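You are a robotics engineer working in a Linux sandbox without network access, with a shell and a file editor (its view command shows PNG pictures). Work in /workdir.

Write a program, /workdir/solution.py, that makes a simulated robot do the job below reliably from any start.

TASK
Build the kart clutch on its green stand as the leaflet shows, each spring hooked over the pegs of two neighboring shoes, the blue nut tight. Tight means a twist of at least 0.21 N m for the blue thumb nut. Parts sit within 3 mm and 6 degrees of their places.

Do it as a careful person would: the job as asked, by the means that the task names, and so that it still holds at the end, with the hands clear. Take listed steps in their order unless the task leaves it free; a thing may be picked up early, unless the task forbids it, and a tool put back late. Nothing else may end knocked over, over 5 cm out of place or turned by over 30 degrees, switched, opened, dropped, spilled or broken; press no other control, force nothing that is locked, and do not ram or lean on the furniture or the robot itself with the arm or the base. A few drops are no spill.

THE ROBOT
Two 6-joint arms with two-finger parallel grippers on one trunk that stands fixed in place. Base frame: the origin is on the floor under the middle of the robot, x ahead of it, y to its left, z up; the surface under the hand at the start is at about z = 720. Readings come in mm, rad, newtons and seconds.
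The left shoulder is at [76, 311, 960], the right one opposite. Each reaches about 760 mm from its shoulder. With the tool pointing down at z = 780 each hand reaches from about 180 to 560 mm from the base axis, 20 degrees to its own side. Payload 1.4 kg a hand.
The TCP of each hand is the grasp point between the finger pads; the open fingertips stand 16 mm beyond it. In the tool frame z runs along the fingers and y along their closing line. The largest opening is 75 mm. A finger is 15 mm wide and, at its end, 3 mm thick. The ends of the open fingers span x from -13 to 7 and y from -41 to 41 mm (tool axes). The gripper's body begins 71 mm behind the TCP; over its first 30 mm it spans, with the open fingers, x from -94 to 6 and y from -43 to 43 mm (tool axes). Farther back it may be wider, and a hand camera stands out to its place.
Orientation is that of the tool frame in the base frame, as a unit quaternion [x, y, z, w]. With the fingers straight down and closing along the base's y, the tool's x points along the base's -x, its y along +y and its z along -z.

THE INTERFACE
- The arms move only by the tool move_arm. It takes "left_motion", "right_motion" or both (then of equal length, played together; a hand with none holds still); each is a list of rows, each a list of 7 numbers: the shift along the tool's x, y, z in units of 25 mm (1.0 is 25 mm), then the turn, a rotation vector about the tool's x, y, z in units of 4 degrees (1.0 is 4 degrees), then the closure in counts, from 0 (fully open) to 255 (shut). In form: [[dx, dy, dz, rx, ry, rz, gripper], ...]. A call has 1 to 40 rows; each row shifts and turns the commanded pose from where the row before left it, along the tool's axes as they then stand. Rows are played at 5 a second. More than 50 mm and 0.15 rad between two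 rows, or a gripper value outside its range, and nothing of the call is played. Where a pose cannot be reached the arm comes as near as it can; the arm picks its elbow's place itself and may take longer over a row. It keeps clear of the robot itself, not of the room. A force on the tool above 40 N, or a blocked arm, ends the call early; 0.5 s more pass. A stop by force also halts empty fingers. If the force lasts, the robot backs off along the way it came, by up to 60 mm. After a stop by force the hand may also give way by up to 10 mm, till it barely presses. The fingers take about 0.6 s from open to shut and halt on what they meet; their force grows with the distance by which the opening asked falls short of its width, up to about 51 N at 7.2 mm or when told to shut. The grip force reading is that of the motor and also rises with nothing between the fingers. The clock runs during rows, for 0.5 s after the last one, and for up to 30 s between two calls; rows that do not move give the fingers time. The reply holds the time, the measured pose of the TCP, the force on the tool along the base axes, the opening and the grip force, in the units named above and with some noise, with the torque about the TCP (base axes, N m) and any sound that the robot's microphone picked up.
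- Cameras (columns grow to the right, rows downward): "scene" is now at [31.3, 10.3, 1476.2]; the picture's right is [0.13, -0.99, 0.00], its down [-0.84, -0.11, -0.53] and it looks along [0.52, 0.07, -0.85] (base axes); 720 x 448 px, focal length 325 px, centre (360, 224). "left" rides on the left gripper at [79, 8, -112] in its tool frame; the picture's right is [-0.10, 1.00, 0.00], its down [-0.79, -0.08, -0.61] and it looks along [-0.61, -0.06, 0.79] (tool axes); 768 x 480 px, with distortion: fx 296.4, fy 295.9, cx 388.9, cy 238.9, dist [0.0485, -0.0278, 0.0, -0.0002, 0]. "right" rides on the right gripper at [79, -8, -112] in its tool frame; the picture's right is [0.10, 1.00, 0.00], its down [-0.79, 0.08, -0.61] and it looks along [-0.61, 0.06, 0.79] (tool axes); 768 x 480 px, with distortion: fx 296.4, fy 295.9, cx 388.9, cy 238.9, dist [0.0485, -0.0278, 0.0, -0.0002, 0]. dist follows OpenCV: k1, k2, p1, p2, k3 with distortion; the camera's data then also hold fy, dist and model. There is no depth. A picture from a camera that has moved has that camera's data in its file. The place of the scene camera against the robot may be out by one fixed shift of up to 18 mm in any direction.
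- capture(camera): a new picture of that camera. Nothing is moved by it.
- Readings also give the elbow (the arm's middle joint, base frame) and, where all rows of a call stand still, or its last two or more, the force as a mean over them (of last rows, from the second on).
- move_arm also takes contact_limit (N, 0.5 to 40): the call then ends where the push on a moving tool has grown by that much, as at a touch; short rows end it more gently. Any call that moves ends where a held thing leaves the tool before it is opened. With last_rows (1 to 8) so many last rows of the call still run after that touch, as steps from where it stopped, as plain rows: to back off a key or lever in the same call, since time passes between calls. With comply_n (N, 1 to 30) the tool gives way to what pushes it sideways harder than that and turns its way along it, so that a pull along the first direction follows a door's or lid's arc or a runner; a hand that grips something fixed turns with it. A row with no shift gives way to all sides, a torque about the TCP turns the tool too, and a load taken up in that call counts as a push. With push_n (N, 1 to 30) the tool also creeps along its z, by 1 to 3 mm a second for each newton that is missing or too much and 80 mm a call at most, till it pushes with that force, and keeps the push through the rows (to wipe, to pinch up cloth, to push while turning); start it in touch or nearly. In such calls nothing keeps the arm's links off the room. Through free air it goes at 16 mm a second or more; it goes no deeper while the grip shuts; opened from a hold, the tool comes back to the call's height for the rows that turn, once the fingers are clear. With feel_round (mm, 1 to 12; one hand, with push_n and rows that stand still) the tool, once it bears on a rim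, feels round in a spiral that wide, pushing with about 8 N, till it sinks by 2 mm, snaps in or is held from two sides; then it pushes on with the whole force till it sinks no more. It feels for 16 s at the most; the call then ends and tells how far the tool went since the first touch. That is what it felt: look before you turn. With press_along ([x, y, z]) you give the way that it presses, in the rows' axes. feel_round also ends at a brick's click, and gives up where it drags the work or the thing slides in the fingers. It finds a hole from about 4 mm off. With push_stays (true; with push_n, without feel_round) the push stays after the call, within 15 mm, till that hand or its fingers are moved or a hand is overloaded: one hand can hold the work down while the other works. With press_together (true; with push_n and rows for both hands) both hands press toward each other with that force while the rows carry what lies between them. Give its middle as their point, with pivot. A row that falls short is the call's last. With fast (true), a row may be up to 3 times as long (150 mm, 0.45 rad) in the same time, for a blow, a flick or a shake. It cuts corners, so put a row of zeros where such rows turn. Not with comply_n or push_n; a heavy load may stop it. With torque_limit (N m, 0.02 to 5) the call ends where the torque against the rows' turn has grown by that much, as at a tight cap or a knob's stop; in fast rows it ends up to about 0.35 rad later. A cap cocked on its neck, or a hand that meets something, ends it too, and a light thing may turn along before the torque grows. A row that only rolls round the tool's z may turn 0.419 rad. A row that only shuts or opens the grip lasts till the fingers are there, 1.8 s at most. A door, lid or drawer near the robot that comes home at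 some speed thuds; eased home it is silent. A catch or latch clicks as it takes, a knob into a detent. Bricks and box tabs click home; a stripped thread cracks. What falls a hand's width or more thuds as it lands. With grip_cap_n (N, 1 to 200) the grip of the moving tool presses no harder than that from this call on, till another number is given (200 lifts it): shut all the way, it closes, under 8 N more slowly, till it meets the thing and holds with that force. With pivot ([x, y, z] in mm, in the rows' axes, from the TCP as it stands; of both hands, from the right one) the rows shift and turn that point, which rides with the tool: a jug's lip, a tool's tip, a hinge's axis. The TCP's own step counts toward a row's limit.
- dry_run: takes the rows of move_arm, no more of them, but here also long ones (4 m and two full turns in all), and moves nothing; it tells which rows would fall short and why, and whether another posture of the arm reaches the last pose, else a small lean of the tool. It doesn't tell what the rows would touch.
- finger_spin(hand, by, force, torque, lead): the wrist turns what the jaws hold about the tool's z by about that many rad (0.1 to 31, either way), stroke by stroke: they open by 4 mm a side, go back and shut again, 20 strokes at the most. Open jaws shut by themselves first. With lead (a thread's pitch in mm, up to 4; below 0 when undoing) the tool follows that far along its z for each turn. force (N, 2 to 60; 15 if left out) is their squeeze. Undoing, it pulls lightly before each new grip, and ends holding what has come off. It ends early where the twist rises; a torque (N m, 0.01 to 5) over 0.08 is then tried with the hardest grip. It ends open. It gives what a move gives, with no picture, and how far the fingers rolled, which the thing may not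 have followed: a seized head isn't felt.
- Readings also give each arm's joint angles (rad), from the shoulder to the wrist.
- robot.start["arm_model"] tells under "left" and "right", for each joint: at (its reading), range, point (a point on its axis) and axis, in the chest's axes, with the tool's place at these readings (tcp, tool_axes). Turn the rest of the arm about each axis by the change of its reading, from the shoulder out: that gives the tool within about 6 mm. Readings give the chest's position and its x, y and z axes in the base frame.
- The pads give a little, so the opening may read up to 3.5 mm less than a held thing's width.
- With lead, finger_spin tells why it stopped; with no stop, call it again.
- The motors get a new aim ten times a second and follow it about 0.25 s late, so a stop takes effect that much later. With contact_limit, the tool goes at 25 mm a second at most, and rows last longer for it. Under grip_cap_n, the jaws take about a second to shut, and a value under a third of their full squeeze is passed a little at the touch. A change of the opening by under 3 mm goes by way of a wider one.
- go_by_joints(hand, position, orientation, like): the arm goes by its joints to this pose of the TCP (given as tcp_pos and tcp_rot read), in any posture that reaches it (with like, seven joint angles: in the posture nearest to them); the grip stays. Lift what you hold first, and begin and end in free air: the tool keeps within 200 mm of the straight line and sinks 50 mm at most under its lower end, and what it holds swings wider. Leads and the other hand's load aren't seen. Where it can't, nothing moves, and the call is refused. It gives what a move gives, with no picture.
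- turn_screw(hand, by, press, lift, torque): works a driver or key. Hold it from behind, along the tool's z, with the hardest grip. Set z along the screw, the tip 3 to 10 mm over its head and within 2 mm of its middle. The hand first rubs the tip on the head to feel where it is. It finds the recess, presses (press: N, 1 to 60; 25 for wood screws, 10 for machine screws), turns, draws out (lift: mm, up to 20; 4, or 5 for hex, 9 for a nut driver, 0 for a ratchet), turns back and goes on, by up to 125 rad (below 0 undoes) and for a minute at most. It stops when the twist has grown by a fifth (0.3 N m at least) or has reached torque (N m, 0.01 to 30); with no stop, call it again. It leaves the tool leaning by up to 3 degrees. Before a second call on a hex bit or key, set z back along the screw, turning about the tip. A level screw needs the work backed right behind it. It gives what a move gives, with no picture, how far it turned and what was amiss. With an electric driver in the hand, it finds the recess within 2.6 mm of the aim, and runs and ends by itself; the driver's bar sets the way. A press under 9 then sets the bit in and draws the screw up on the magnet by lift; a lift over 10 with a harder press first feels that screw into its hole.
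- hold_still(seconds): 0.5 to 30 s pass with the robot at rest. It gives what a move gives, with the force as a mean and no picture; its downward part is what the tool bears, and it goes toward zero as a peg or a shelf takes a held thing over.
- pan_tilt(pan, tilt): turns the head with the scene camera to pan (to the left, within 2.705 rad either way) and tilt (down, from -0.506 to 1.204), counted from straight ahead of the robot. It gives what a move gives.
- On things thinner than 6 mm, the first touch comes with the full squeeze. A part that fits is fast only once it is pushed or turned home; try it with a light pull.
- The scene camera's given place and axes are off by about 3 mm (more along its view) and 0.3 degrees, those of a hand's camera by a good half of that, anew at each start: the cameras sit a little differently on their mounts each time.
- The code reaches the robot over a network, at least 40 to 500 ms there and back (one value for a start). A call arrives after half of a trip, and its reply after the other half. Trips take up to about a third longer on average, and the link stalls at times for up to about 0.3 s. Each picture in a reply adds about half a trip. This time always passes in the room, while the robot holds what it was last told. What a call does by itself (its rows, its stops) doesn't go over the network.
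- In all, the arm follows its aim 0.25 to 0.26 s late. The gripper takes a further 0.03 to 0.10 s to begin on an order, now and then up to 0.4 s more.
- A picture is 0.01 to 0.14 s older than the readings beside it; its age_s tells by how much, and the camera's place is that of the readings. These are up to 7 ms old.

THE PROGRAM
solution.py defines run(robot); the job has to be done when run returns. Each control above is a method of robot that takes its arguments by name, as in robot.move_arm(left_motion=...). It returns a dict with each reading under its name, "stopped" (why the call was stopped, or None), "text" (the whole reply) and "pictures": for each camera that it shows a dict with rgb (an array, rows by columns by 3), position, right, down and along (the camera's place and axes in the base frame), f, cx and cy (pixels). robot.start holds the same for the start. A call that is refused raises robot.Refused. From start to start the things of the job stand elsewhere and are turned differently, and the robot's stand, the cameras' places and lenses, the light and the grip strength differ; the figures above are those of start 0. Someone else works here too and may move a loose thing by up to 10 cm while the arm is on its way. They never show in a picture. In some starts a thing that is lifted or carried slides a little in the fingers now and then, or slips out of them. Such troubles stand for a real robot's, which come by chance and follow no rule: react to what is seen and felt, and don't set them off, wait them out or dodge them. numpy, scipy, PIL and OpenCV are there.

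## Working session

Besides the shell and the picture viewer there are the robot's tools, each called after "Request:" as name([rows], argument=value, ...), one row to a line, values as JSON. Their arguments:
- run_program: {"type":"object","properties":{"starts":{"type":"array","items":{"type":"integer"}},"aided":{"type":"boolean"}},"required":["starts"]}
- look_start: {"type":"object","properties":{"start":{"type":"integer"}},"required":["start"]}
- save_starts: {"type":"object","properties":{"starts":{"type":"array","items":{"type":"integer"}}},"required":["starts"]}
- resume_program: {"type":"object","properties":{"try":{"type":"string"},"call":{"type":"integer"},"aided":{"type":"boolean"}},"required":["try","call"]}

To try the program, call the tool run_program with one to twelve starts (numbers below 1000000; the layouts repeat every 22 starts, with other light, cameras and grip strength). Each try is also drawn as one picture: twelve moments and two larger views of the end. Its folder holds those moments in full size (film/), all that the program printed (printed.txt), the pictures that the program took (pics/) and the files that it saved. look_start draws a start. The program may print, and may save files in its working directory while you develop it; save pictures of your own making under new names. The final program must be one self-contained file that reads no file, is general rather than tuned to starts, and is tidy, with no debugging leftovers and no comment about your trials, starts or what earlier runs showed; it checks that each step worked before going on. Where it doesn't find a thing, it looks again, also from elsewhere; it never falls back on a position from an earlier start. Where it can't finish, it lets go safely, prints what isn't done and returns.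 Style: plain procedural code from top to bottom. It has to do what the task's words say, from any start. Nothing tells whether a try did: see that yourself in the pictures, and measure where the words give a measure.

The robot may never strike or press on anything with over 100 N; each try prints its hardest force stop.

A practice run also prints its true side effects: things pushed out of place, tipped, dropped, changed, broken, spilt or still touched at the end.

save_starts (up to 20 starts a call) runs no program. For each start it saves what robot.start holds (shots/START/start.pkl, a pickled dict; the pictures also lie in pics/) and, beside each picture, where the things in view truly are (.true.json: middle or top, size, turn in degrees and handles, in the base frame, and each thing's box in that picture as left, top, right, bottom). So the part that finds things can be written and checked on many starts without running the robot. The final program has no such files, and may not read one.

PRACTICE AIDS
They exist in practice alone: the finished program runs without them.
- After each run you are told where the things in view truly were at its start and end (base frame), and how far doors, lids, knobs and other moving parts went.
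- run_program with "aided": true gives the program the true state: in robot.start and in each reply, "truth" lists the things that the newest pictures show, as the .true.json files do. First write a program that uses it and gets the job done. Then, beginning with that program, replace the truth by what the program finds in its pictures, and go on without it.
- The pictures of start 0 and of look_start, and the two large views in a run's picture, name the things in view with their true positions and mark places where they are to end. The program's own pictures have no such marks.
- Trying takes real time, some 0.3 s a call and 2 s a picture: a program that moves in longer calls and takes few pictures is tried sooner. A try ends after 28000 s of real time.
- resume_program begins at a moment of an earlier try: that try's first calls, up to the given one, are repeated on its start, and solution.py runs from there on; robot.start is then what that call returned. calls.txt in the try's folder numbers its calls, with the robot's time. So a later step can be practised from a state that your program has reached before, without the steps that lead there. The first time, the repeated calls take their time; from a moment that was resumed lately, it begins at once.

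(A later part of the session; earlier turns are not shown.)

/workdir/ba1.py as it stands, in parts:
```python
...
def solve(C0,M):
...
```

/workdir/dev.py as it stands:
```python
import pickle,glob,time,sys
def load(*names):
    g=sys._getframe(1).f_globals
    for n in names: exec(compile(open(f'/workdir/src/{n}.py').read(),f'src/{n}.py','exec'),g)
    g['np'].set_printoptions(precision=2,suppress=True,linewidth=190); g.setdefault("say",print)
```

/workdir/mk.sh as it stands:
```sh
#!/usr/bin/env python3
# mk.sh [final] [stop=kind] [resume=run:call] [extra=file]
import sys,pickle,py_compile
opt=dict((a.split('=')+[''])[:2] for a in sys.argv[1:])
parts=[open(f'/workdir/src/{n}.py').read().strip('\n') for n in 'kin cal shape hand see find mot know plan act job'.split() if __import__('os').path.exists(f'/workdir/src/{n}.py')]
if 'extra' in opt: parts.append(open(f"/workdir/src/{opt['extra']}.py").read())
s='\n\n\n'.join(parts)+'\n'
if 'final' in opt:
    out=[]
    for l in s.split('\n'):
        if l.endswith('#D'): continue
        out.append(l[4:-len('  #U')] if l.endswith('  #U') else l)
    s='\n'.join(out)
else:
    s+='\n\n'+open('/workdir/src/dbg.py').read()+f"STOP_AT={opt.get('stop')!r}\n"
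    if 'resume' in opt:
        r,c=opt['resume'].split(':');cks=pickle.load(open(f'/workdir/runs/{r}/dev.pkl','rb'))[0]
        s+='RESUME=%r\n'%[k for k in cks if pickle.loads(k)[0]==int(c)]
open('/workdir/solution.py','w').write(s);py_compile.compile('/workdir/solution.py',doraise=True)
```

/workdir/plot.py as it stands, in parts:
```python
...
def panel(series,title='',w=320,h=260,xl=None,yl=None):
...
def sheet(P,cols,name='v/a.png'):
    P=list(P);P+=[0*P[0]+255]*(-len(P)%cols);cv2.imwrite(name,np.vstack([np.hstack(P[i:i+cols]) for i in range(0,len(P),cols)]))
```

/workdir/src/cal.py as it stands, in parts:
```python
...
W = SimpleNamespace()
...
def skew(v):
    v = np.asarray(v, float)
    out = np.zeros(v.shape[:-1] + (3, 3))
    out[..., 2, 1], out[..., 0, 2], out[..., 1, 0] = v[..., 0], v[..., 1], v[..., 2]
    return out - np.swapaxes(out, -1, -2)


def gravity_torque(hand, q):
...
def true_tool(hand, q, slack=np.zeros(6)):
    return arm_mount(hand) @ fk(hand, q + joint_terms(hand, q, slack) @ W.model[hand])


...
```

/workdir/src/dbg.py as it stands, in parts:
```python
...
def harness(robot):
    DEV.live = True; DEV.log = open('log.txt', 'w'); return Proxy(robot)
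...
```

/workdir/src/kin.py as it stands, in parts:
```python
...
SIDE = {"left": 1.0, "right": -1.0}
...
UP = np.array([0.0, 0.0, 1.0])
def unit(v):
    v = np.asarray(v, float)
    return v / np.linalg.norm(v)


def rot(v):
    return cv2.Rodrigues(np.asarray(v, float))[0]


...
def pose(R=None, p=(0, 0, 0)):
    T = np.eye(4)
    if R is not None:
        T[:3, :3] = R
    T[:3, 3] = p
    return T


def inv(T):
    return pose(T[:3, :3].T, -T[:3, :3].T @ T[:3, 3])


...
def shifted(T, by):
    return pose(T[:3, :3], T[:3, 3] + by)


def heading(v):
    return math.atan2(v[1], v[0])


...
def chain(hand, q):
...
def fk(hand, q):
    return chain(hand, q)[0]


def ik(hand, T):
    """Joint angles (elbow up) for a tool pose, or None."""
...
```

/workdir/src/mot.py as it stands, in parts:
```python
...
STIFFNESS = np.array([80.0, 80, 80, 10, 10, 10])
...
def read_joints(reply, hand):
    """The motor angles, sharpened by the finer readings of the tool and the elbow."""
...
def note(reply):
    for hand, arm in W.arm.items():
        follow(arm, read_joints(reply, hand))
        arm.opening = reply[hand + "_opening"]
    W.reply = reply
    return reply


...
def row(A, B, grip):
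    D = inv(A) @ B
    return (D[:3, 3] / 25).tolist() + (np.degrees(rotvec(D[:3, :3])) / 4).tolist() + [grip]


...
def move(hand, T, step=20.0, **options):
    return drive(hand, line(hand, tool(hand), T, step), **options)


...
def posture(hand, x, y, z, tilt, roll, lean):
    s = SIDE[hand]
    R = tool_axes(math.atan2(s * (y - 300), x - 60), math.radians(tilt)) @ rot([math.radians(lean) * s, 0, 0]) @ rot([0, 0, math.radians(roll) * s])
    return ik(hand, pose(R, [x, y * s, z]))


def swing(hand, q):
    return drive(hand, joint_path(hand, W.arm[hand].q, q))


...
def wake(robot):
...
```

View /workdir/v/a.png

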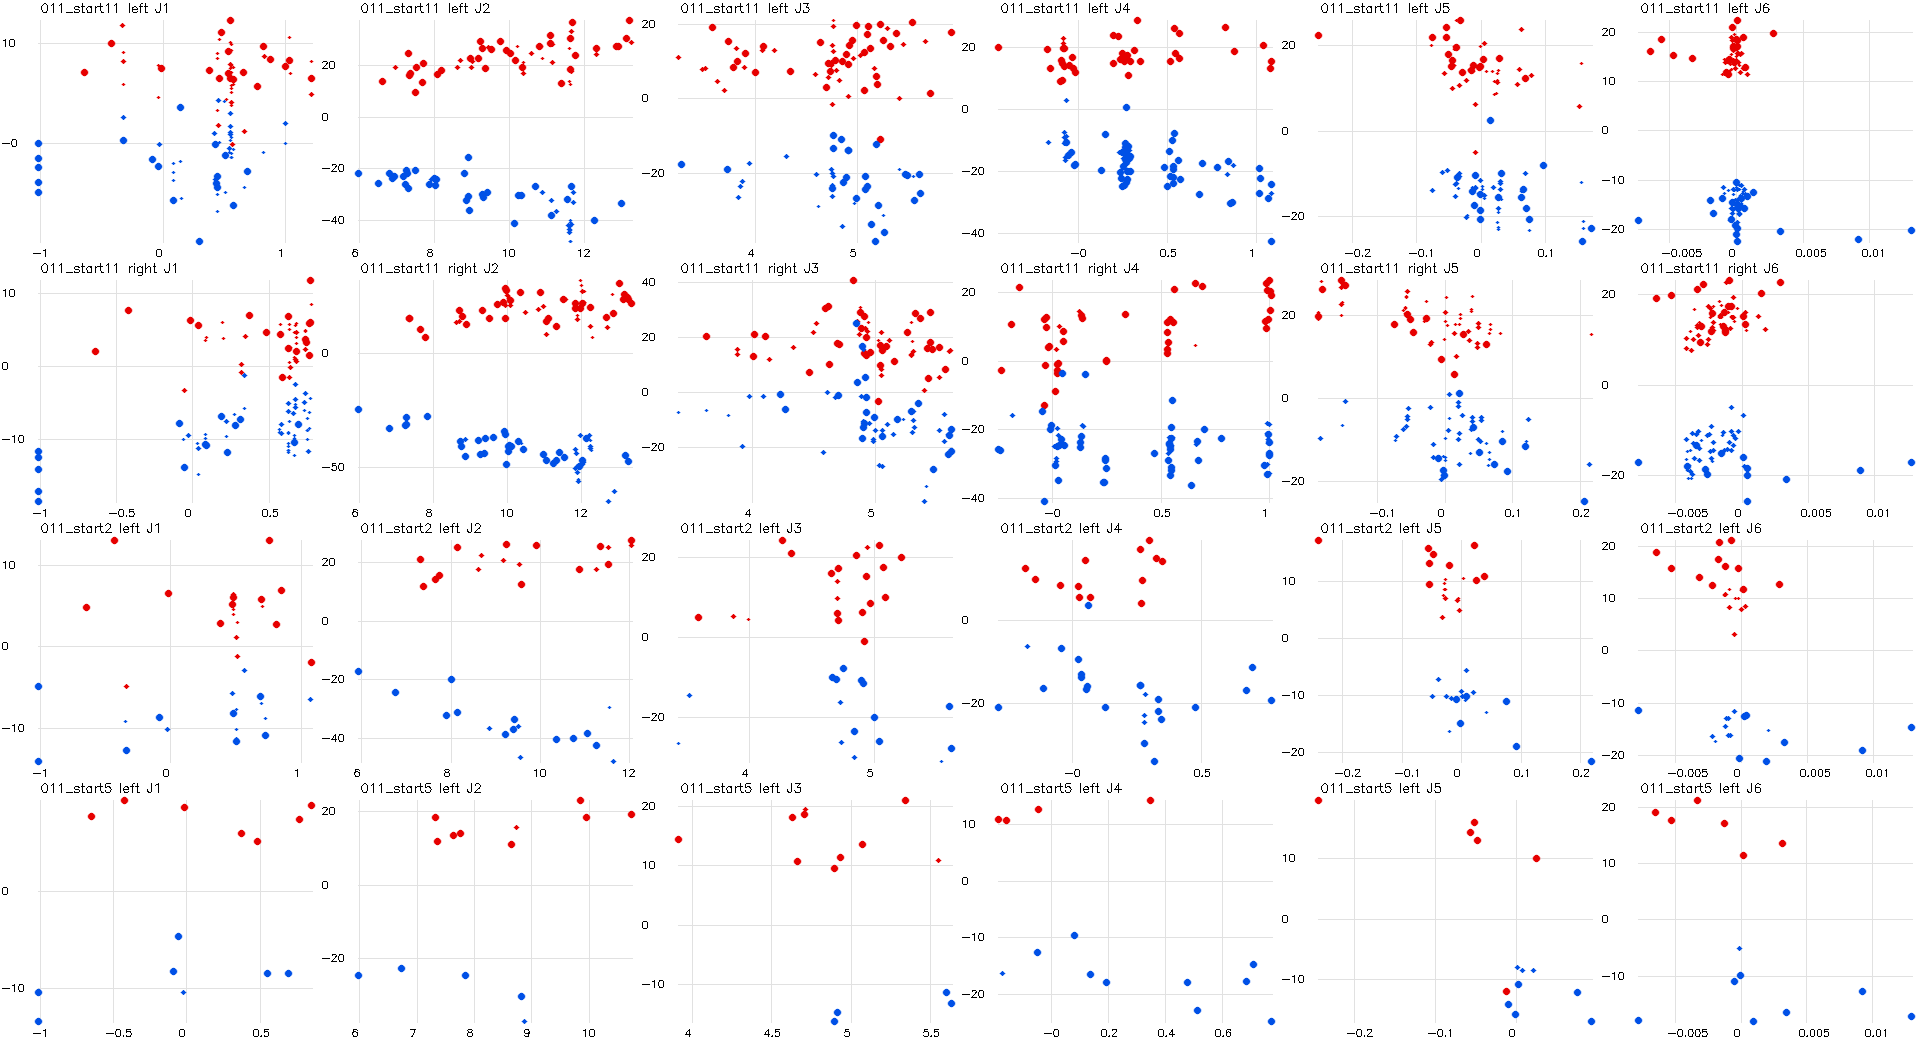

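```bash
cd /workdir && cat > t35.py <<'E'
import pickle,glob,numpy as np,sys
from plot import *
from dev import load
load('kin','cal','shape','hand','mot')
P=[]
for r,(f,hand) in enumerate([('runs/011_start11','left'),('runs/011_start11','right'),('runs/011_start2','left')]):
    C,D=pickle.load(open(f+'/calls.pkl','rb'))
    rows=[]
    for n,name,kw,rep,aims in C:
        if name=='move_arm' and hand+'_motion' in kw:
            q=read_joints(rep,hand);T,Pp,A=chain(hand,q)
            J=np.vstack([np.cross(A,T[:3,3]-Pp).T*1e-3,A.T])
            tau=J.T@np.r_[rep[hand+'_ft_force'],rep[hand+'_wrist_torque']]
            rows.append(np.r_[rep['t'],(aims[hand]-q)*STIFFNESS,tau])
    R=np.array(rows)
    for j in range(6): P.append(panel([(R[:,1+j],R[:,7+j],'k')],f'{f[5:]} {hand} J{j+1} kp*lag vs tau'))
sheet(P,6)
print(C[50][3]['text'])
E
python3 t35.py
```

```text
taken
```

View /workdir/v/a.png

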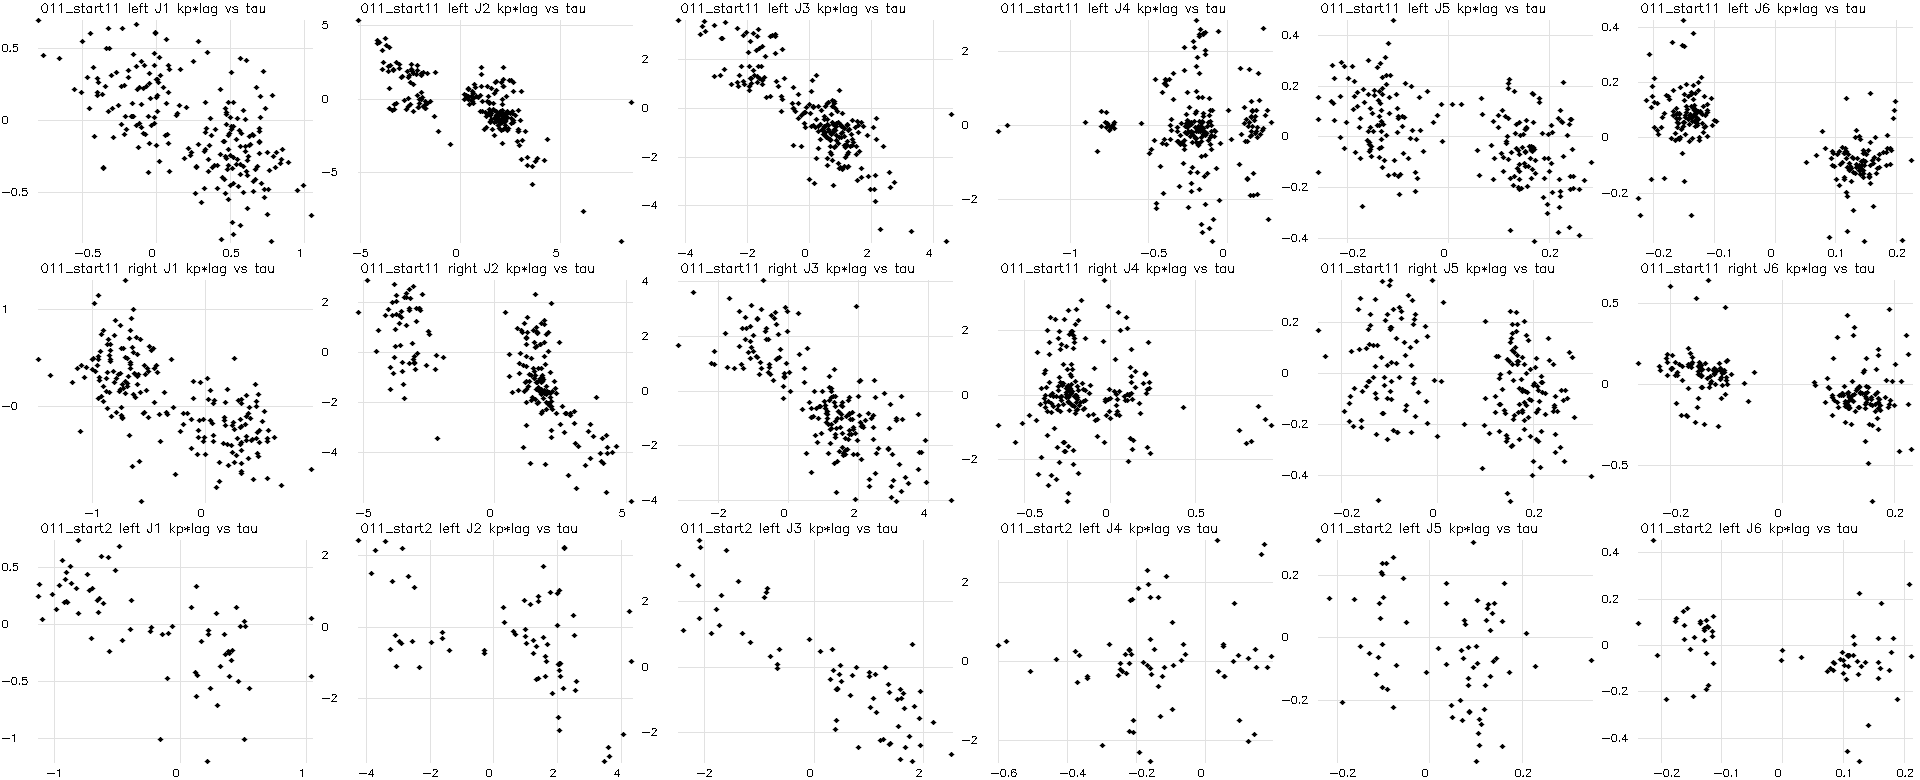

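```bash
cd /workdir && cat > t36.py <<'E'
import pickle,glob,numpy as np,sys
from plot import *
from dev import load
load('kin','cal','shape','hand','mot')
P=[]
for r,(f,hand) in enumerate([('runs/011_start11','left'),('runs/011_start11','right'),('runs/011_start2','left')]):
    C,D=pickle.load(open(f+'/calls.pkl','rb'))
    D=[d for d in D if d[0]==hand and d[8] and d[6]<2]
    for useE in (0,1,2):
        A=[];b=[];idx=[]
        for i,d in enumerate(D):
            q=d[4];T,Pp,Ax=chain(hand,q);g=gravity_torque(hand,q)
            J=np.vstack([np.cross(Ax,T[:3,3]-Pp).T,Ax.T]);Ji=np.linalg.inv(J)
            tw=np.eye(6);tw[:3,3:]=-skew(T[:3,3]-[400,0,850]);E=Ji@tw
            give=J[2]*1e-3*d[6]/STIFFNESS
            for j in range(6):
                if abs(d[4][j]-d[1][j])>0.01:
                    a=np.zeros(30);a[j]=d[5][j];a[6+j]=d[5][j]*abs(g[j]);a[12+j]=g[j]
                    if useE: a[18:24]=E[j]
                    if useE>1: a[24:30]=E[j]*i/len(D)
                    A.append(a);b.append(d[3][j]-d[4][j]-give[j]);idx.append((i,j,d[5][j],d[9]))
        A=np.array(A);b=np.array(b);idx=np.array(idx)
        x=np.linalg.solve(A.T@A+np.diag([1e-6]*6+[1e-1]*12+[1e-12]*12),A.T@b);res=(b-A@x)*1e3
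        print(f,hand,useE,'rms',np.array([res[idx[:,1]==j].std() for j in range(6)]));print('   c',x[:6]*1e3,'load',x[6:12]*1e3,'g',x[12:18]*1e3,'E',x[18:21],x[21:24]*1e3,x[24:27],x[27:]*1e3)
        if useE==1:
            for j in range(6): P.append(panel([(idx[m,0],res[m],c,np.clip(idx[m,3]//4,1,4)) for c,m in (('r',(idx[:,1]==j)&(idx[:,2]>0)),('b',(idx[:,1]==j)&(idx[:,2]<0)))],f'{f[5:]} {hand} J{j+1} res vs drive no'))
sheet(P,6)
E
python3 t36.py
```

```text
runs/011_start11 left 0 rms [2.68 3.97 6.32 5.18 5.32 3.02]
   c [ 5.16  5.51  7.06 13.88 13.79 16.57] load [ 0.    2.14  1.93  9.31 12.18  1.04] g [  0.    -0.23  -0.99  -0.93 -18.54  -0.84] E [0. 0. 0.] [0. 0. 0.] [0. 0. 0.] [0. 0. 0.]
runs/011_start11 left 1 rms [2.68 3.91 6.25 5.13 4.98 2.95]
   c [ 5.21  5.61  6.41 13.94 13.61 16.46] load [ 0.    2.12  2.05  9.3  12.94  0.88] g [  0.    -0.14  -0.56  -1.56 -19.13  -0.8 ] E [-0.1  -0.86  0.73] [ 0.53 -3.13 -2.94] [0. 0. 0.] [0. 0. 0.]
runs/011_start11 left 2 rms [2.74 3.57 5.66 5.02 5.01 2.94]
   c [ 5.28  6.08  3.09 13.76 13.61 16.49] load [ 0.    2.07  2.76  9.55 13.21  0.74] g [  0.    -0.18  -0.41  -2.67 -18.49  -0.57] E [-0.7  -0.41  0.51] [ 1.31 -3.35 -4.12] [ 1.26 -1.04  0.43] [-1.57  0.68  2.27]
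runs/011_start11 right 0 rms [3.68 5.62 9.36 8.46 4.88 4.31]
   c [ 7.44  8.02 -1.63 14.44 10.68 15.72] load [ 0.    2.14  3.03  7.48 17.68  0.84] g [  0.    -1.03   0.87  -4.81 -32.35  -0.68] E [0. 0. 0.] [0. 0. 0.] [0. 0. 0.] [0. 0. 0.]
runs/011_start11 right 1 rms [3.15 5.31 9.1  7.14 3.98 4.34]
   c [ 6.11  6.   -2.17 13.82 11.4  15.43] load [ 0.    2.35  3.17  8.08 18.98  1.71] g [  0.    -0.31  -1.27   3.37 -27.4   -0.48] E [ 0.29 -1.2   0.5 ] [-1.61 -5.69 -3.68] [0. 0. 0.] [0. 0. 0.]
runs/011_start11 right 2 rms [2.82 4.3  6.02 5.44 3.76 3.94]
   c [ 6.18  4.3  -1.5  14.23 12.05 15.1 ] load [ 0.    2.47  3.25  7.83 16.44  1.71] g [  0.    -0.3   -0.86   2.91 -24.44  -0.67] E [ 1.87 -0.43  1.61] [ 1.03 -5.13 -4.42] [-1.96 -1.14 -1.53] [-4.31 -6.18  1.62]
runs/011_start2 left 0 rms [4.5  4.01 6.7  6.17 3.33 4.37]
   c [ 6.31  0.77 -7.86 12.06 10.7  14.61] load [ 0.    2.82  4.91 11.16 15.05  0.67] g [  0.    -0.74  -0.27  -4.   -12.82  -1.27] E [0. 0. 0.] [0. 0. 0.] [0. 0. 0.] [0. 0. 0.]
runs/011_start2 left 1 rms [4.5  3.8  6.74 6.06 3.1  4.34]
   c [ 6.61 -1.03 -7.23 11.28 10.48 14.81] load [ 0.    3.    4.79 13.52 14.7   0.48] g [  0.    -0.6   -0.77   1.44 -12.93  -1.12] E [0.56 0.8  0.1 ] [-0.36 -1.73  1.34] [0. 0. 0.] [0. 0. 0.]
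runs/011_start2 left 2 rms [4.08 3.77 6.25 5.47 3.03 4.59]
   c [ 6.74 -1.27 -7.24 10.98 10.42 14.53] load [ 0.    2.99  4.84 16.51 13.51  0.37] g [  0.    -0.59  -0.04   3.26 -11.81  -0.98] E [-0.18  0.48  0.57] [ 1.81 -2.64 -2.8 ] [3.65 0.26 0.93] [-9.4  -3.59 10.72]
```

View /workdir/v/a.png

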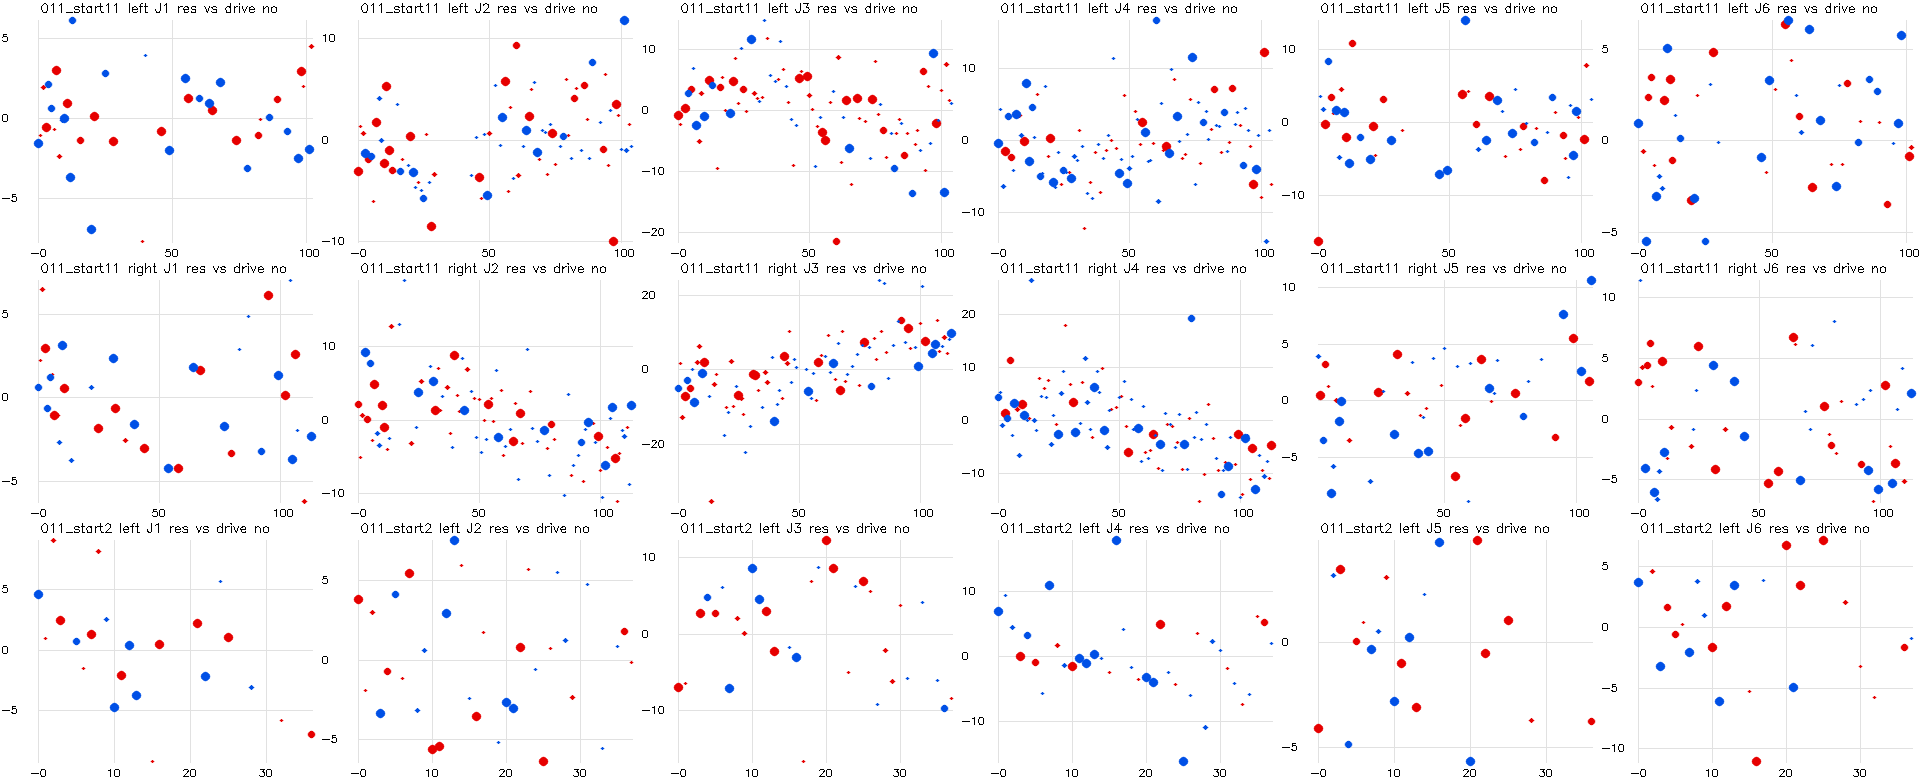

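```bash
cd /workdir && sed -n '20,24p' runs/011_start11/calls.txt | cut -c1-400; cat > t37.py <<'E'
import pickle,glob,numpy as np,sys
from plot import *
from dev import load
load('kin','cal','shape','hand','mot')
for r,(f,hand) in enumerate([('runs/011_start11','left'),('runs/011_start11','right')]):
  C,D=pickle.load(open(f+'/calls.pkl','rb'))
  D=[d for d in D if d[0]==hand and d[8] and d[6]<2]
  mv=[c for c in C if c[1]=='move_arm' and hand+'_motion' in c[2]]
  def comp(T,rows,mode):
    for r in rows:
        r=np.array(r[:6])
        if isinstance(mode,int): r=np.round(r,mode)
        R=rot(np.radians(r[3:]*4))
        if mode=='euler': R=Rotation.from_euler('xyz',np.radians(r[3:]*4)).as_matrix()
        T=T@pose(R,r[:3]*25)
    return T
  T0=fk(hand,mv[0][4][hand])@inv(comp(np.eye(4),mv[0][2][hand+'_motion'],None))
  for mode in (None,3,2):
    T=T0;corr={}
    for c in mv:
        T=comp(T,c[2][hand+'_motion'],mode);corr[tuple(np.round(c[4][hand],7))]=ik(hand,T)
    A=[];b=[];idx=[]
    for i,d in enumerate(D):
        q=d[4];T,Pp,Ax=chain(hand,q);g=gravity_torque(hand,q)
        J=np.vstack([np.cross(Ax,T[:3,3]-Pp).T,Ax.T]);Ji=np.linalg.inv(J)
        tw=np.eye(6);tw[:3,3:]=-skew(T[:3,3]-[400,0,850]);E=Ji@tw
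        give=J[2]*1e-3*d[6]/STIFFNESS;aim=corr[tuple(np.round(d[3],7))]
        for j in range(6):
            if abs(d[4][j]-d[1][j])>0.01:
                a=np.zeros(24);a[j]=d[5][j];a[6+j]=d[5][j]*abs(g[j]);a[12+j]=g[j];a[18:24]=E[j]
                A.append(a);b.append(aim[j]-d[4][j]-give[j]);idx.append((i,j,d[5][j],d[9]))
    A=np.array(A);b=np.array(b);idx=np.array(idx)
    x=np.linalg.solve(A.T@A+np.diag([1e-6]*6+[1e-1]*12+[1e-12]*6),A.T@b);res=(b-A@x)*1e3
    print(f,hand,mode,'rms',np.array([res[idx[:,1]==j].std() for j in range(6)]))
E
python3 t37.py
```

```text
20 39.7 s capture
21 46.8 s move_arm
22 49.0 s move_arm
23 49.3 s capture
24 51.8 s move_arm
runs/011_start11 left None rms [2.68 3.91 6.25 5.13 4.98 2.95]
runs/011_start11 left 3 rms [2.78 3.73 5.76 5.04 5.09 2.97]
runs/011_start11 left 2 rms [ 5.74  7.89 13.78 10.85  8.    5.33]
runs/011_start11 right None rms [3.15 5.31 9.1  7.14 3.98 4.34]
runs/011_start11 right 3 rms [3.07 4.96 8.52 6.88 3.87 4.33]
runs/011_start11 right 2 rms [ 6.38  9.   17.48 12.81  5.19  6.59]
```

```bash
cd /workdir && cat > t38.py <<'E'
import pickle,glob,numpy as np,sys
from plot import *
from dev import load
load('kin','cal','shape','hand','mot')
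P=[]
for r,(f,hand) in enumerate([('runs/011_start11','left'),('runs/011_start11','right'),('runs/011_start2','left')]):
    C,D=pickle.load(open(f+'/calls.pkl','rb'))
    D=[d for d in D if d[0]==hand and d[8] and d[6]<2]
    R=[]
    for i,d in enumerate(D):
        q=d[4];T,Pp,Ax=chain(hand,q);g=gravity_torque(hand,q)
        J=np.vstack([np.cross(Ax,T[:3,3]-Pp).T,Ax.T]);give=J[2]*1e-3*d[6]/STIFFNESS
        lag=d[5]*(np.array([6,5,5,14,12,15.5])+np.array([0,2.3,2.3,9,15,0])*abs(g))*1e-3+np.array([0,-.3,-.5,0,-20,0])*g*1e-3+give
        e=J@(d[3]-q-lag);az=heading(T[:3,3]-[60,300*SIDE[hand],0]);Z=rot(-UP*az)
        R.append(np.r_[i,Z@e[:3],Z@e[3:]*1e3,d[9],(abs(d[4]-d[1])>0.006).sum()])
    R=np.array(R)
    for j in range(6): P.append(panel([(R[m,0],R[m,1+j],c,np.clip(R[m,7]//4,1,4)) for c,m in (('r',R[:,8]==6),('b',R[:,8]<6))],f'{f[5:]} {hand} '+'rad tan z rr rt rz'.split()[j]))
sheet(P,6)
E
python3 t38.py
```

```text
(no output)
```

View /workdir/v/a.png

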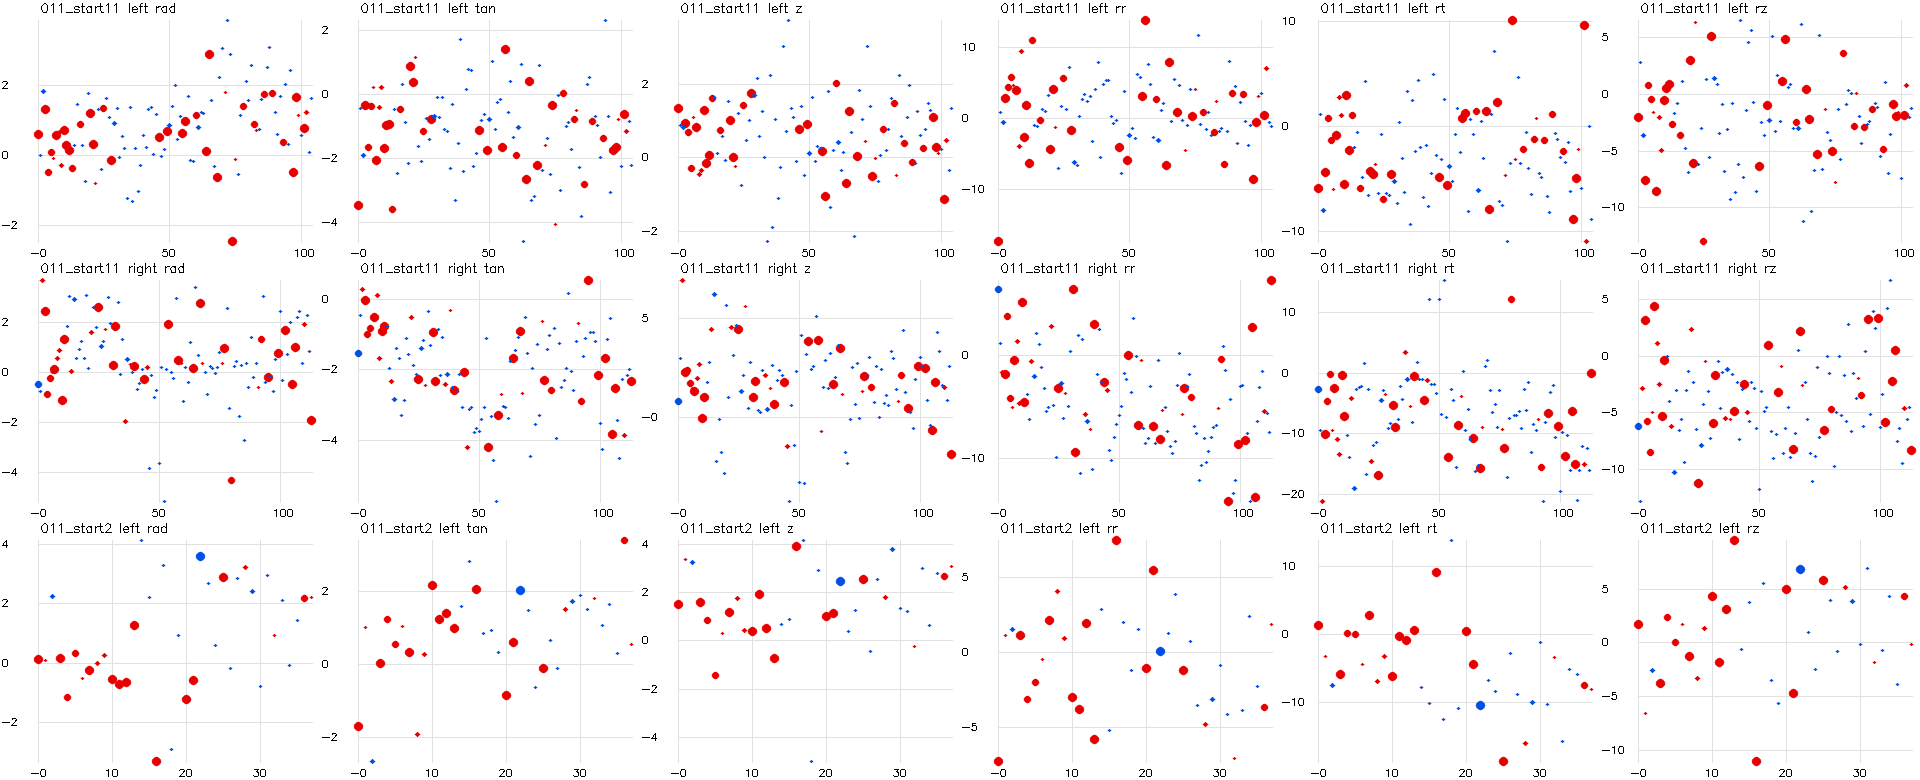

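```bash
cd /workdir && cat src/x2.py src/x3.py src/e1.py | cut -c1-220; ls runs runs/002_start1 runs/003_start0 runs/010_start2
```

```text
def run(robot):
    cmd={h:read_pose(robot.start,h) for h in SIDE}
    log=[];fr=[]
    def go(h,T,g=0,name='',still=2):
        q=ik(h,T)
        if margin(q)<0.0: print('unreachable',name,q); return False
        rows=rows_joint(h,cmd[h],T,g)+[[0,0,0,0,0,0,g]]*still
        r=robot.move_arm(**{h+'_motion':rows}); cmd[h]=T
        r.pop('truth',None)
        fr.append((name,h,q,r))
        return r
    rng=np.random.default_rng(1)
    for h in SIDE:
        n=0
        while n<30:
            s=SIDE[h]
            tgt=[rng.uniform(280,560),s*rng.uniform(-50,400),720]
            T=look_pose(h,tgt,rng.uniform(250,330),math.radians(rng.uniform(-15,35)),math.radians(rng.uniform(-100,100)),(0,-0.35))
            T[:3,:3]=T[:3,:3]@rot([rng.normal()*0.15,0,0])
            if margin(ik(h,T))<0.05 or T[2,3]<860 or T[0,3]>600 or (T@CAM[h])[2,3]<880 or T[1,3]*s<-30: continue
            r=go(h,T,0,'cal')
            p=robot.capture(camera=h)
            log.append(('cal',h,r,p['pictures'][h],p['truth'],ik(h,T)));n+=1
        if h=='left':
            T0=pose(tool_axes(-0.46,0.15),[440,110,880]);q0=ik(h,T0)
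            go(h,T0,0,'home')
            for j in range(6):
                for d in [0.06,0.065,0.07,0.072,0.074,0.076,0.078,0.07,0.06,0.05,0.04,0.03,0.025,0.02,0.018,0.016,0.014,0.012,0.0]:
                    q=q0.copy();q[j]+=d
                    go(h,fk(h,q),0,'j%d'%j,0)
            go('left',pose(tool_axes(0.6),[280,500,950]))
    pickle.dump((log,fr),open('log2.pkl','wb'))
SURVEY=[(300,480,930,-5,0,0),(480,470,930,30,-20,0),(450,350,900,15,70,0),(520,280,930,35,0,10),(320,290,920,-5,-60,0),(400,150,900,5,-90,-10),(500,80,930,30,10,0),(300,60,920,-5,30,10),(380,100,880,20,80,0)]
def survey_pose(h,x,y,z,tilt,roll,lean):
    s=SIDE[h];az=math.atan2(s*(y-300),x-60)
    return pose(tool_axes(az,math.radians(tilt))@rot([math.radians(lean)*s,0,0])@rot([0,0,math.radians(roll)*s]),[x,y*s,z])
def qrows(h,qs,grip):
    Ts=[fk(h,q) for q in qs];ds=[inv(a)@b for a,b in zip(Ts,Ts[1:])]
    return [[*(d[:3,3]/25).tolist(),*(np.degrees(rotvec(d[:3,:3]))/4).tolist(),grip] for d in ds]
def run(robot):
    cmd={h:read_pose(robot.start,h) for h in SIDE}
    log=[];fr=[];scene=[]
    def go(h,T,g=0,name='',still=2):
        q=ik(h,T)
        rows=rows_joint(h,cmd[h],T,g)+[[0,0,0,0,0,0,g]]*still
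        r=robot.move_arm(**{h+'_motion':rows}); cmd[h]=T
        r.pop('truth',None)
        if 'short' in r['text'] or r['stopped']: print(name,h,q,r['text'])
        return r
    def play(h,qs,name,goal):
        r=robot.move_arm(**{h+'_motion':qrows(h,[ik(h,cmd[h])]+list(qs),0)}); cmd[h]=fk(h,qs[-1]); r.pop('truth',None)
        fr.append((name,goal,qs[-1],r)); return r
    park={h:survey_pose(h,220,560,960,0,0,0) for h in SIDE}
    for h in SIDE: go(h,park[h])
    for pan,tilt in ((0.1,1.0),):
        robot.pan_tilt(pan=pan,tilt=tilt);p=robot.capture(camera='scene');scene.append((p['pictures']['scene'],p['truth']))
    for h in SIDE:
        for v in SURVEY:
            T=survey_pose(h,*v);r=go(h,T);p=robot.capture(camera=h)
            log.append(('cal',h,r,p['pictures'][h],p['truth'],ik(h,T)))
        if h=='left':
            T0=survey_pose(h,450,100,870,10,0,0);b=np.array([5,20,17,14,11,14])*1e-3
            def at(dx,dy,dz): return ik(h,pose(None,[dx,dy,dz])@T0)
            go(h,fk(h,at(0,0,30)))
            sg=np.sign(at(0,0,0)-at(0,0,10))*[0,1,1,1,0,0]
            for dx,dy in ((0,0),(0,0),(0,0),(1,0),(0,0),(0,1)):
                lat=np.array([1,0,0,0,1,1])
                up=[at(dx,dy,z)-b*sg-2*b*lat for z in (10,20,25,25)]
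                dn=[at(dx,dy,z)+b*sg+b*lat for z in (25,20,15,10,5,0,0)]
                play(h,up+dn,'stroke',at(dx,dy,0))
            for z in (-2,-4,-6,-8,-10): play(h,[at(0,1,z)+b*sg+b*lat]*2,'step',at(0,1,z))
            for amps in ([1.5,1.4,1.3,1.2,1.1,1,.9,.8],np.repeat([1.3,1.2,1.1,1,.9,.8],2),[2.2,2.1,2,1.9,1.8,1.7,1.6,1.5,1.4,1.3,1.2,1.1,1,.9]):
                for d in ((0,0,0),(2,0,0),(2,2,0),(0,0,-2),(0,0,0)):
                    sign=[(-1)**(i//2 if len(amps)==12 else i) for i in range(len(amps))]
                    q=at(*d);play(h,[q+b*a*s_*[1,1,-1,1,1,1] for a,s_ in zip(amps,sign)]+[q],'dither%d'%len(amps),q)
        go(h,park[h])
    pickle.dump((log,fr,scene),open('log3.pkl','wb'))
def experiment(robot):
    robot = harness(robot); restore(robot)
    hand = next(h for h, a in W.arm.items() if a.held); arm = W.arm[hand]
    this = next(s for s in STEPS if s.kind == arm.held.kind)
    plan = mounting(hand, arm.hold, arm.grasp, open_seats(this))
    def goal(rise, d=(0, 0)): return shifted(seat_pose(this, plan.seat.place) @ turn(plan.turn), np.r_[d, rise]) @ arm.grasp
    def off(rise=0): return carried(hand).T[:3, 3] - seat_pose(this, plan.seat.place)[:3, 3] - rise * UP
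    travel(hand, goal(this.depth + 5))
    for rise in (this.depth + 8, this.depth + 8):
        shot = shoot(hand); measure_stand(hand, shot); measure_held(hand, shot); move(hand, goal(rise), 12)
    for d in ((0, 0), (1, 0), (-1, 0), (0, 1), (0, -1), (2, 0), (-2, 0), (0, 2), (0, -2), (3, 0), (0, 3)):
        move(hand, goal(this.depth + 12, d), 10); move(hand, goal(this.depth + 4, d), 3); a = off(this.depth)
        move(hand, goal(this.depth - 5, d), 3, free=False); b = off(this.depth)
        move(hand, goal(this.depth - 7, d), 3, free=False, push=5); say('peck', d, a, b, off(this.depth))
    for d in ((3, 0), (-3, 0), (0, 3), (0, -3)):
        move(hand, goal(this.depth + 12, d), 10); move(hand, goal(this.depth + 0.5, d), 3); a = off(this.depth); t = W.reply['t']
        r = note(robot.move_arm(**{hand + '_motion': [[0.0] * 6 + [arm.grip]] * 3}, push_n=8, feel_round=4, press_along=(tool(hand)[:3, :3].T @ -UP).tolist()))
        say('feel', d, a, off(this.depth), r['t'] - t, r['stopped'], r['text'].split('left_tcp_pos')[0], [(k, v) for k, v in r.items() if not k.startswith(('left_', 'right_', 'text', 'truth'))])
        q = arm.q; note(robot.move_arm(**{hand + '_motion': [[0.0] * 6 + [arm.grip]] * 3})); say(' still', off(this.depth), (arm.q - q) * 1e3)
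        arm.aim = fk(hand, arm.q)
        move(hand, goal(this.depth + 25), 10, free=False); say(' up', off(this.depth + 25), (arm.q - angles(hand, goal(this.depth + 25))) * 1e3)
        T = fk(hand, arm.q); note(robot.go_by_joints(hand=hand, position=T[:3, 3].tolist(), orientation=Rotation.from_matrix(T[:3, :3]).as_quat().tolist(), like=np.insert(arm.q, 2, 0).tolist())); arm.aim = T
runs:
002_start1
003_start0
004_start0
005_start0
005_start3
006_start1
006_start11
006_start14
006_start17
006_start2
006_start5
007_start2
008_start2
008_start5
009_start2
009_start5
010_start2
011_start11
011_start2
011_start5

runs/002_start1:
pics

runs/003_start0:
calls.txt
film
film.png
pics
printed.txt
solution.py

runs/010_start2:
calls.pkl
calls.txt
dev.pkl
film
film.png
log.txt
pics
printed.txt
solution.py
```

```bash
cd /workdir && cat > src/e2.py <<'E'
def experiment(robot):
    robot = harness(robot); wake(robot); hand = 'left'; arm = W.arm[hand]; out = {}
    def raw(q):
        T = fk(hand, q); r = row(arm.aim, T, 0); arm.aim = T
        note(robot.move_arm(left_motion=[r])); return arm.q
    q0 = posture(hand, 450, 100, 900, 10, 0, 0); T0 = fk(hand, q0)
    swing(hand, q0)
    for name, d in (('down', -UP), ('out', unit([390, -200, 0])), ('side', unit([200, 390, 0]))):
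        move(hand, shifted(true_tool(hand, q0), -25 * d), 10); move(hand, true_tool(hand, q0), 5)
        A = arm.aim; rec = []
        for k in range(28):
            q = ik(hand, shifted(A, d * 0.35 * k)); rec.append(np.r_[q, raw(q)])
        out[name] = np.array(rec)
    for j in (1, 3, 4):
        e = np.eye(6)[j]; swing(hand, q0 - 0.08 * e); swing(hand, q0)
        qa = ik(hand, arm.aim); rec = []
        for k in range(24):
            q = qa + e * 1e-3 * k; rec.append(np.r_[q, raw(q)])
        out['J%d' % (j + 1)] = np.array(rec)
    pickle.dump(out, open('e2.pkl', 'wb'))
E
./mk.sh extra=e2
```

```text
(no output)
```

Request:
run_program(starts=[2])

```text
start 2: the program ran to its end; ended at 147 s after 169 calls; force stops 0; side effects: none; picture: runs/012_start2/film.png
truly, at the start (base frame, mm): black spacer middle [353.0, 403.0, 724.0], turned 67.0 degrees; drive plate middle [322.0, 27.0, 729.0], turned 35.0 degrees; clutch shoe middle [550.0, -88.0, 732.0], turned -153.0 degrees; brass weight middle [563.0, -283.0, 736.0], turned -44.0 degrees; red spring middle [408.0, -232.0, 735.0], turned -89.0 degrees; clutch shoe middle [441.0, -101.0, 732.0], turned -15.0 degrees; red spring middle [458.0, -232.0, 735.0], turned -89.0 degrees; clutch shoe middle [435.0, -6.0, 732.0], turned 160.0 degrees; brass weight middle [634.0, -371.0, 732.0], turned -180.0 degrees; red spring middle [508.0, -231.0, 735.0], turned -89.0 degrees; clutch shoe middle [311.0, -139.0, 732.0], turned 170.0 degrees; red spring middle [558.0, -231.0, 735.0], turned -89.0 degrees; bronze bush middle [453.0, 478.0, 740.0], turned -125.0 degrees; gold grease guard middle [389.0, 266.0, 725.0], turned 138.0 degrees; clutch drum middle [609.0, 55.0, 745.0],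 turned 28.0 degrees; thrust washer middle [483.0, -279.0, 733.0], turned -89.0 degrees
truly, at the end (base frame, mm): black spacer middle [353.0, 403.0, 724.0], turned 67.0 degrees; drive plate middle [322.0, 27.0, 729.0], turned 35.0 degrees; clutch shoe middle [550.0, -88.0, 732.0], turned -153.0 degrees; brass weight middle [563.0, -283.0, 736.0], turned -44.0 degrees; red spring middle [408.0, -232.0, 735.0], turned -89.0 degrees; clutch shoe middle [441.0, -101.0, 732.0], turned -15.0 degrees; red spring middle [458.0, -232.0, 735.0], turned -89.0 degrees; clutch shoe middle [435.0, -6.0, 732.0], turned 160.0 degrees; brass weight middle [634.0, -371.0, 732.0], turned -180.0 degrees; red spring middle [508.0, -231.0, 735.0], turned -89.0 degrees; clutch shoe middle [311.0, -139.0, 732.0], turned 170.0 degrees; red spring middle [558.0, -231.0, 735.0], turned -89.0 degrees; bronze bush middle [453.0, 478.0, 740.0], turned -125.0 degrees; gold grease guard middle [389.0, 266.0, 725.0], turned 138.0 degrees; clutch drum middle [609.0, 55.0, 745.0], turned 28.0 degrees; thrust washer middle [483.0, -279.0, 733.0], turned -89.0 degrees
```

```bash
cd /workdir && cat > t39.py <<'E'
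import pickle,numpy as np
from plot import *
o=pickle.load(open('runs/012_start2/e2.pkl','rb'));P=[]
for n,R in o.items():
    k=np.arange(len(R))
    for j in range(6): P.append(panel([(k,(R[:,j]-R[0,j])*1e3,'k-'),(k,(R[:,6+j]-R[0,6+j])*1e3,'r-')],f'{n} J{j+1} lag0 {(R[0,j]-R[0,6+j])*1e3:.0f}',h=200))
sheet(P,6)
E
python3 t39.py
```

```text
(no output)
```

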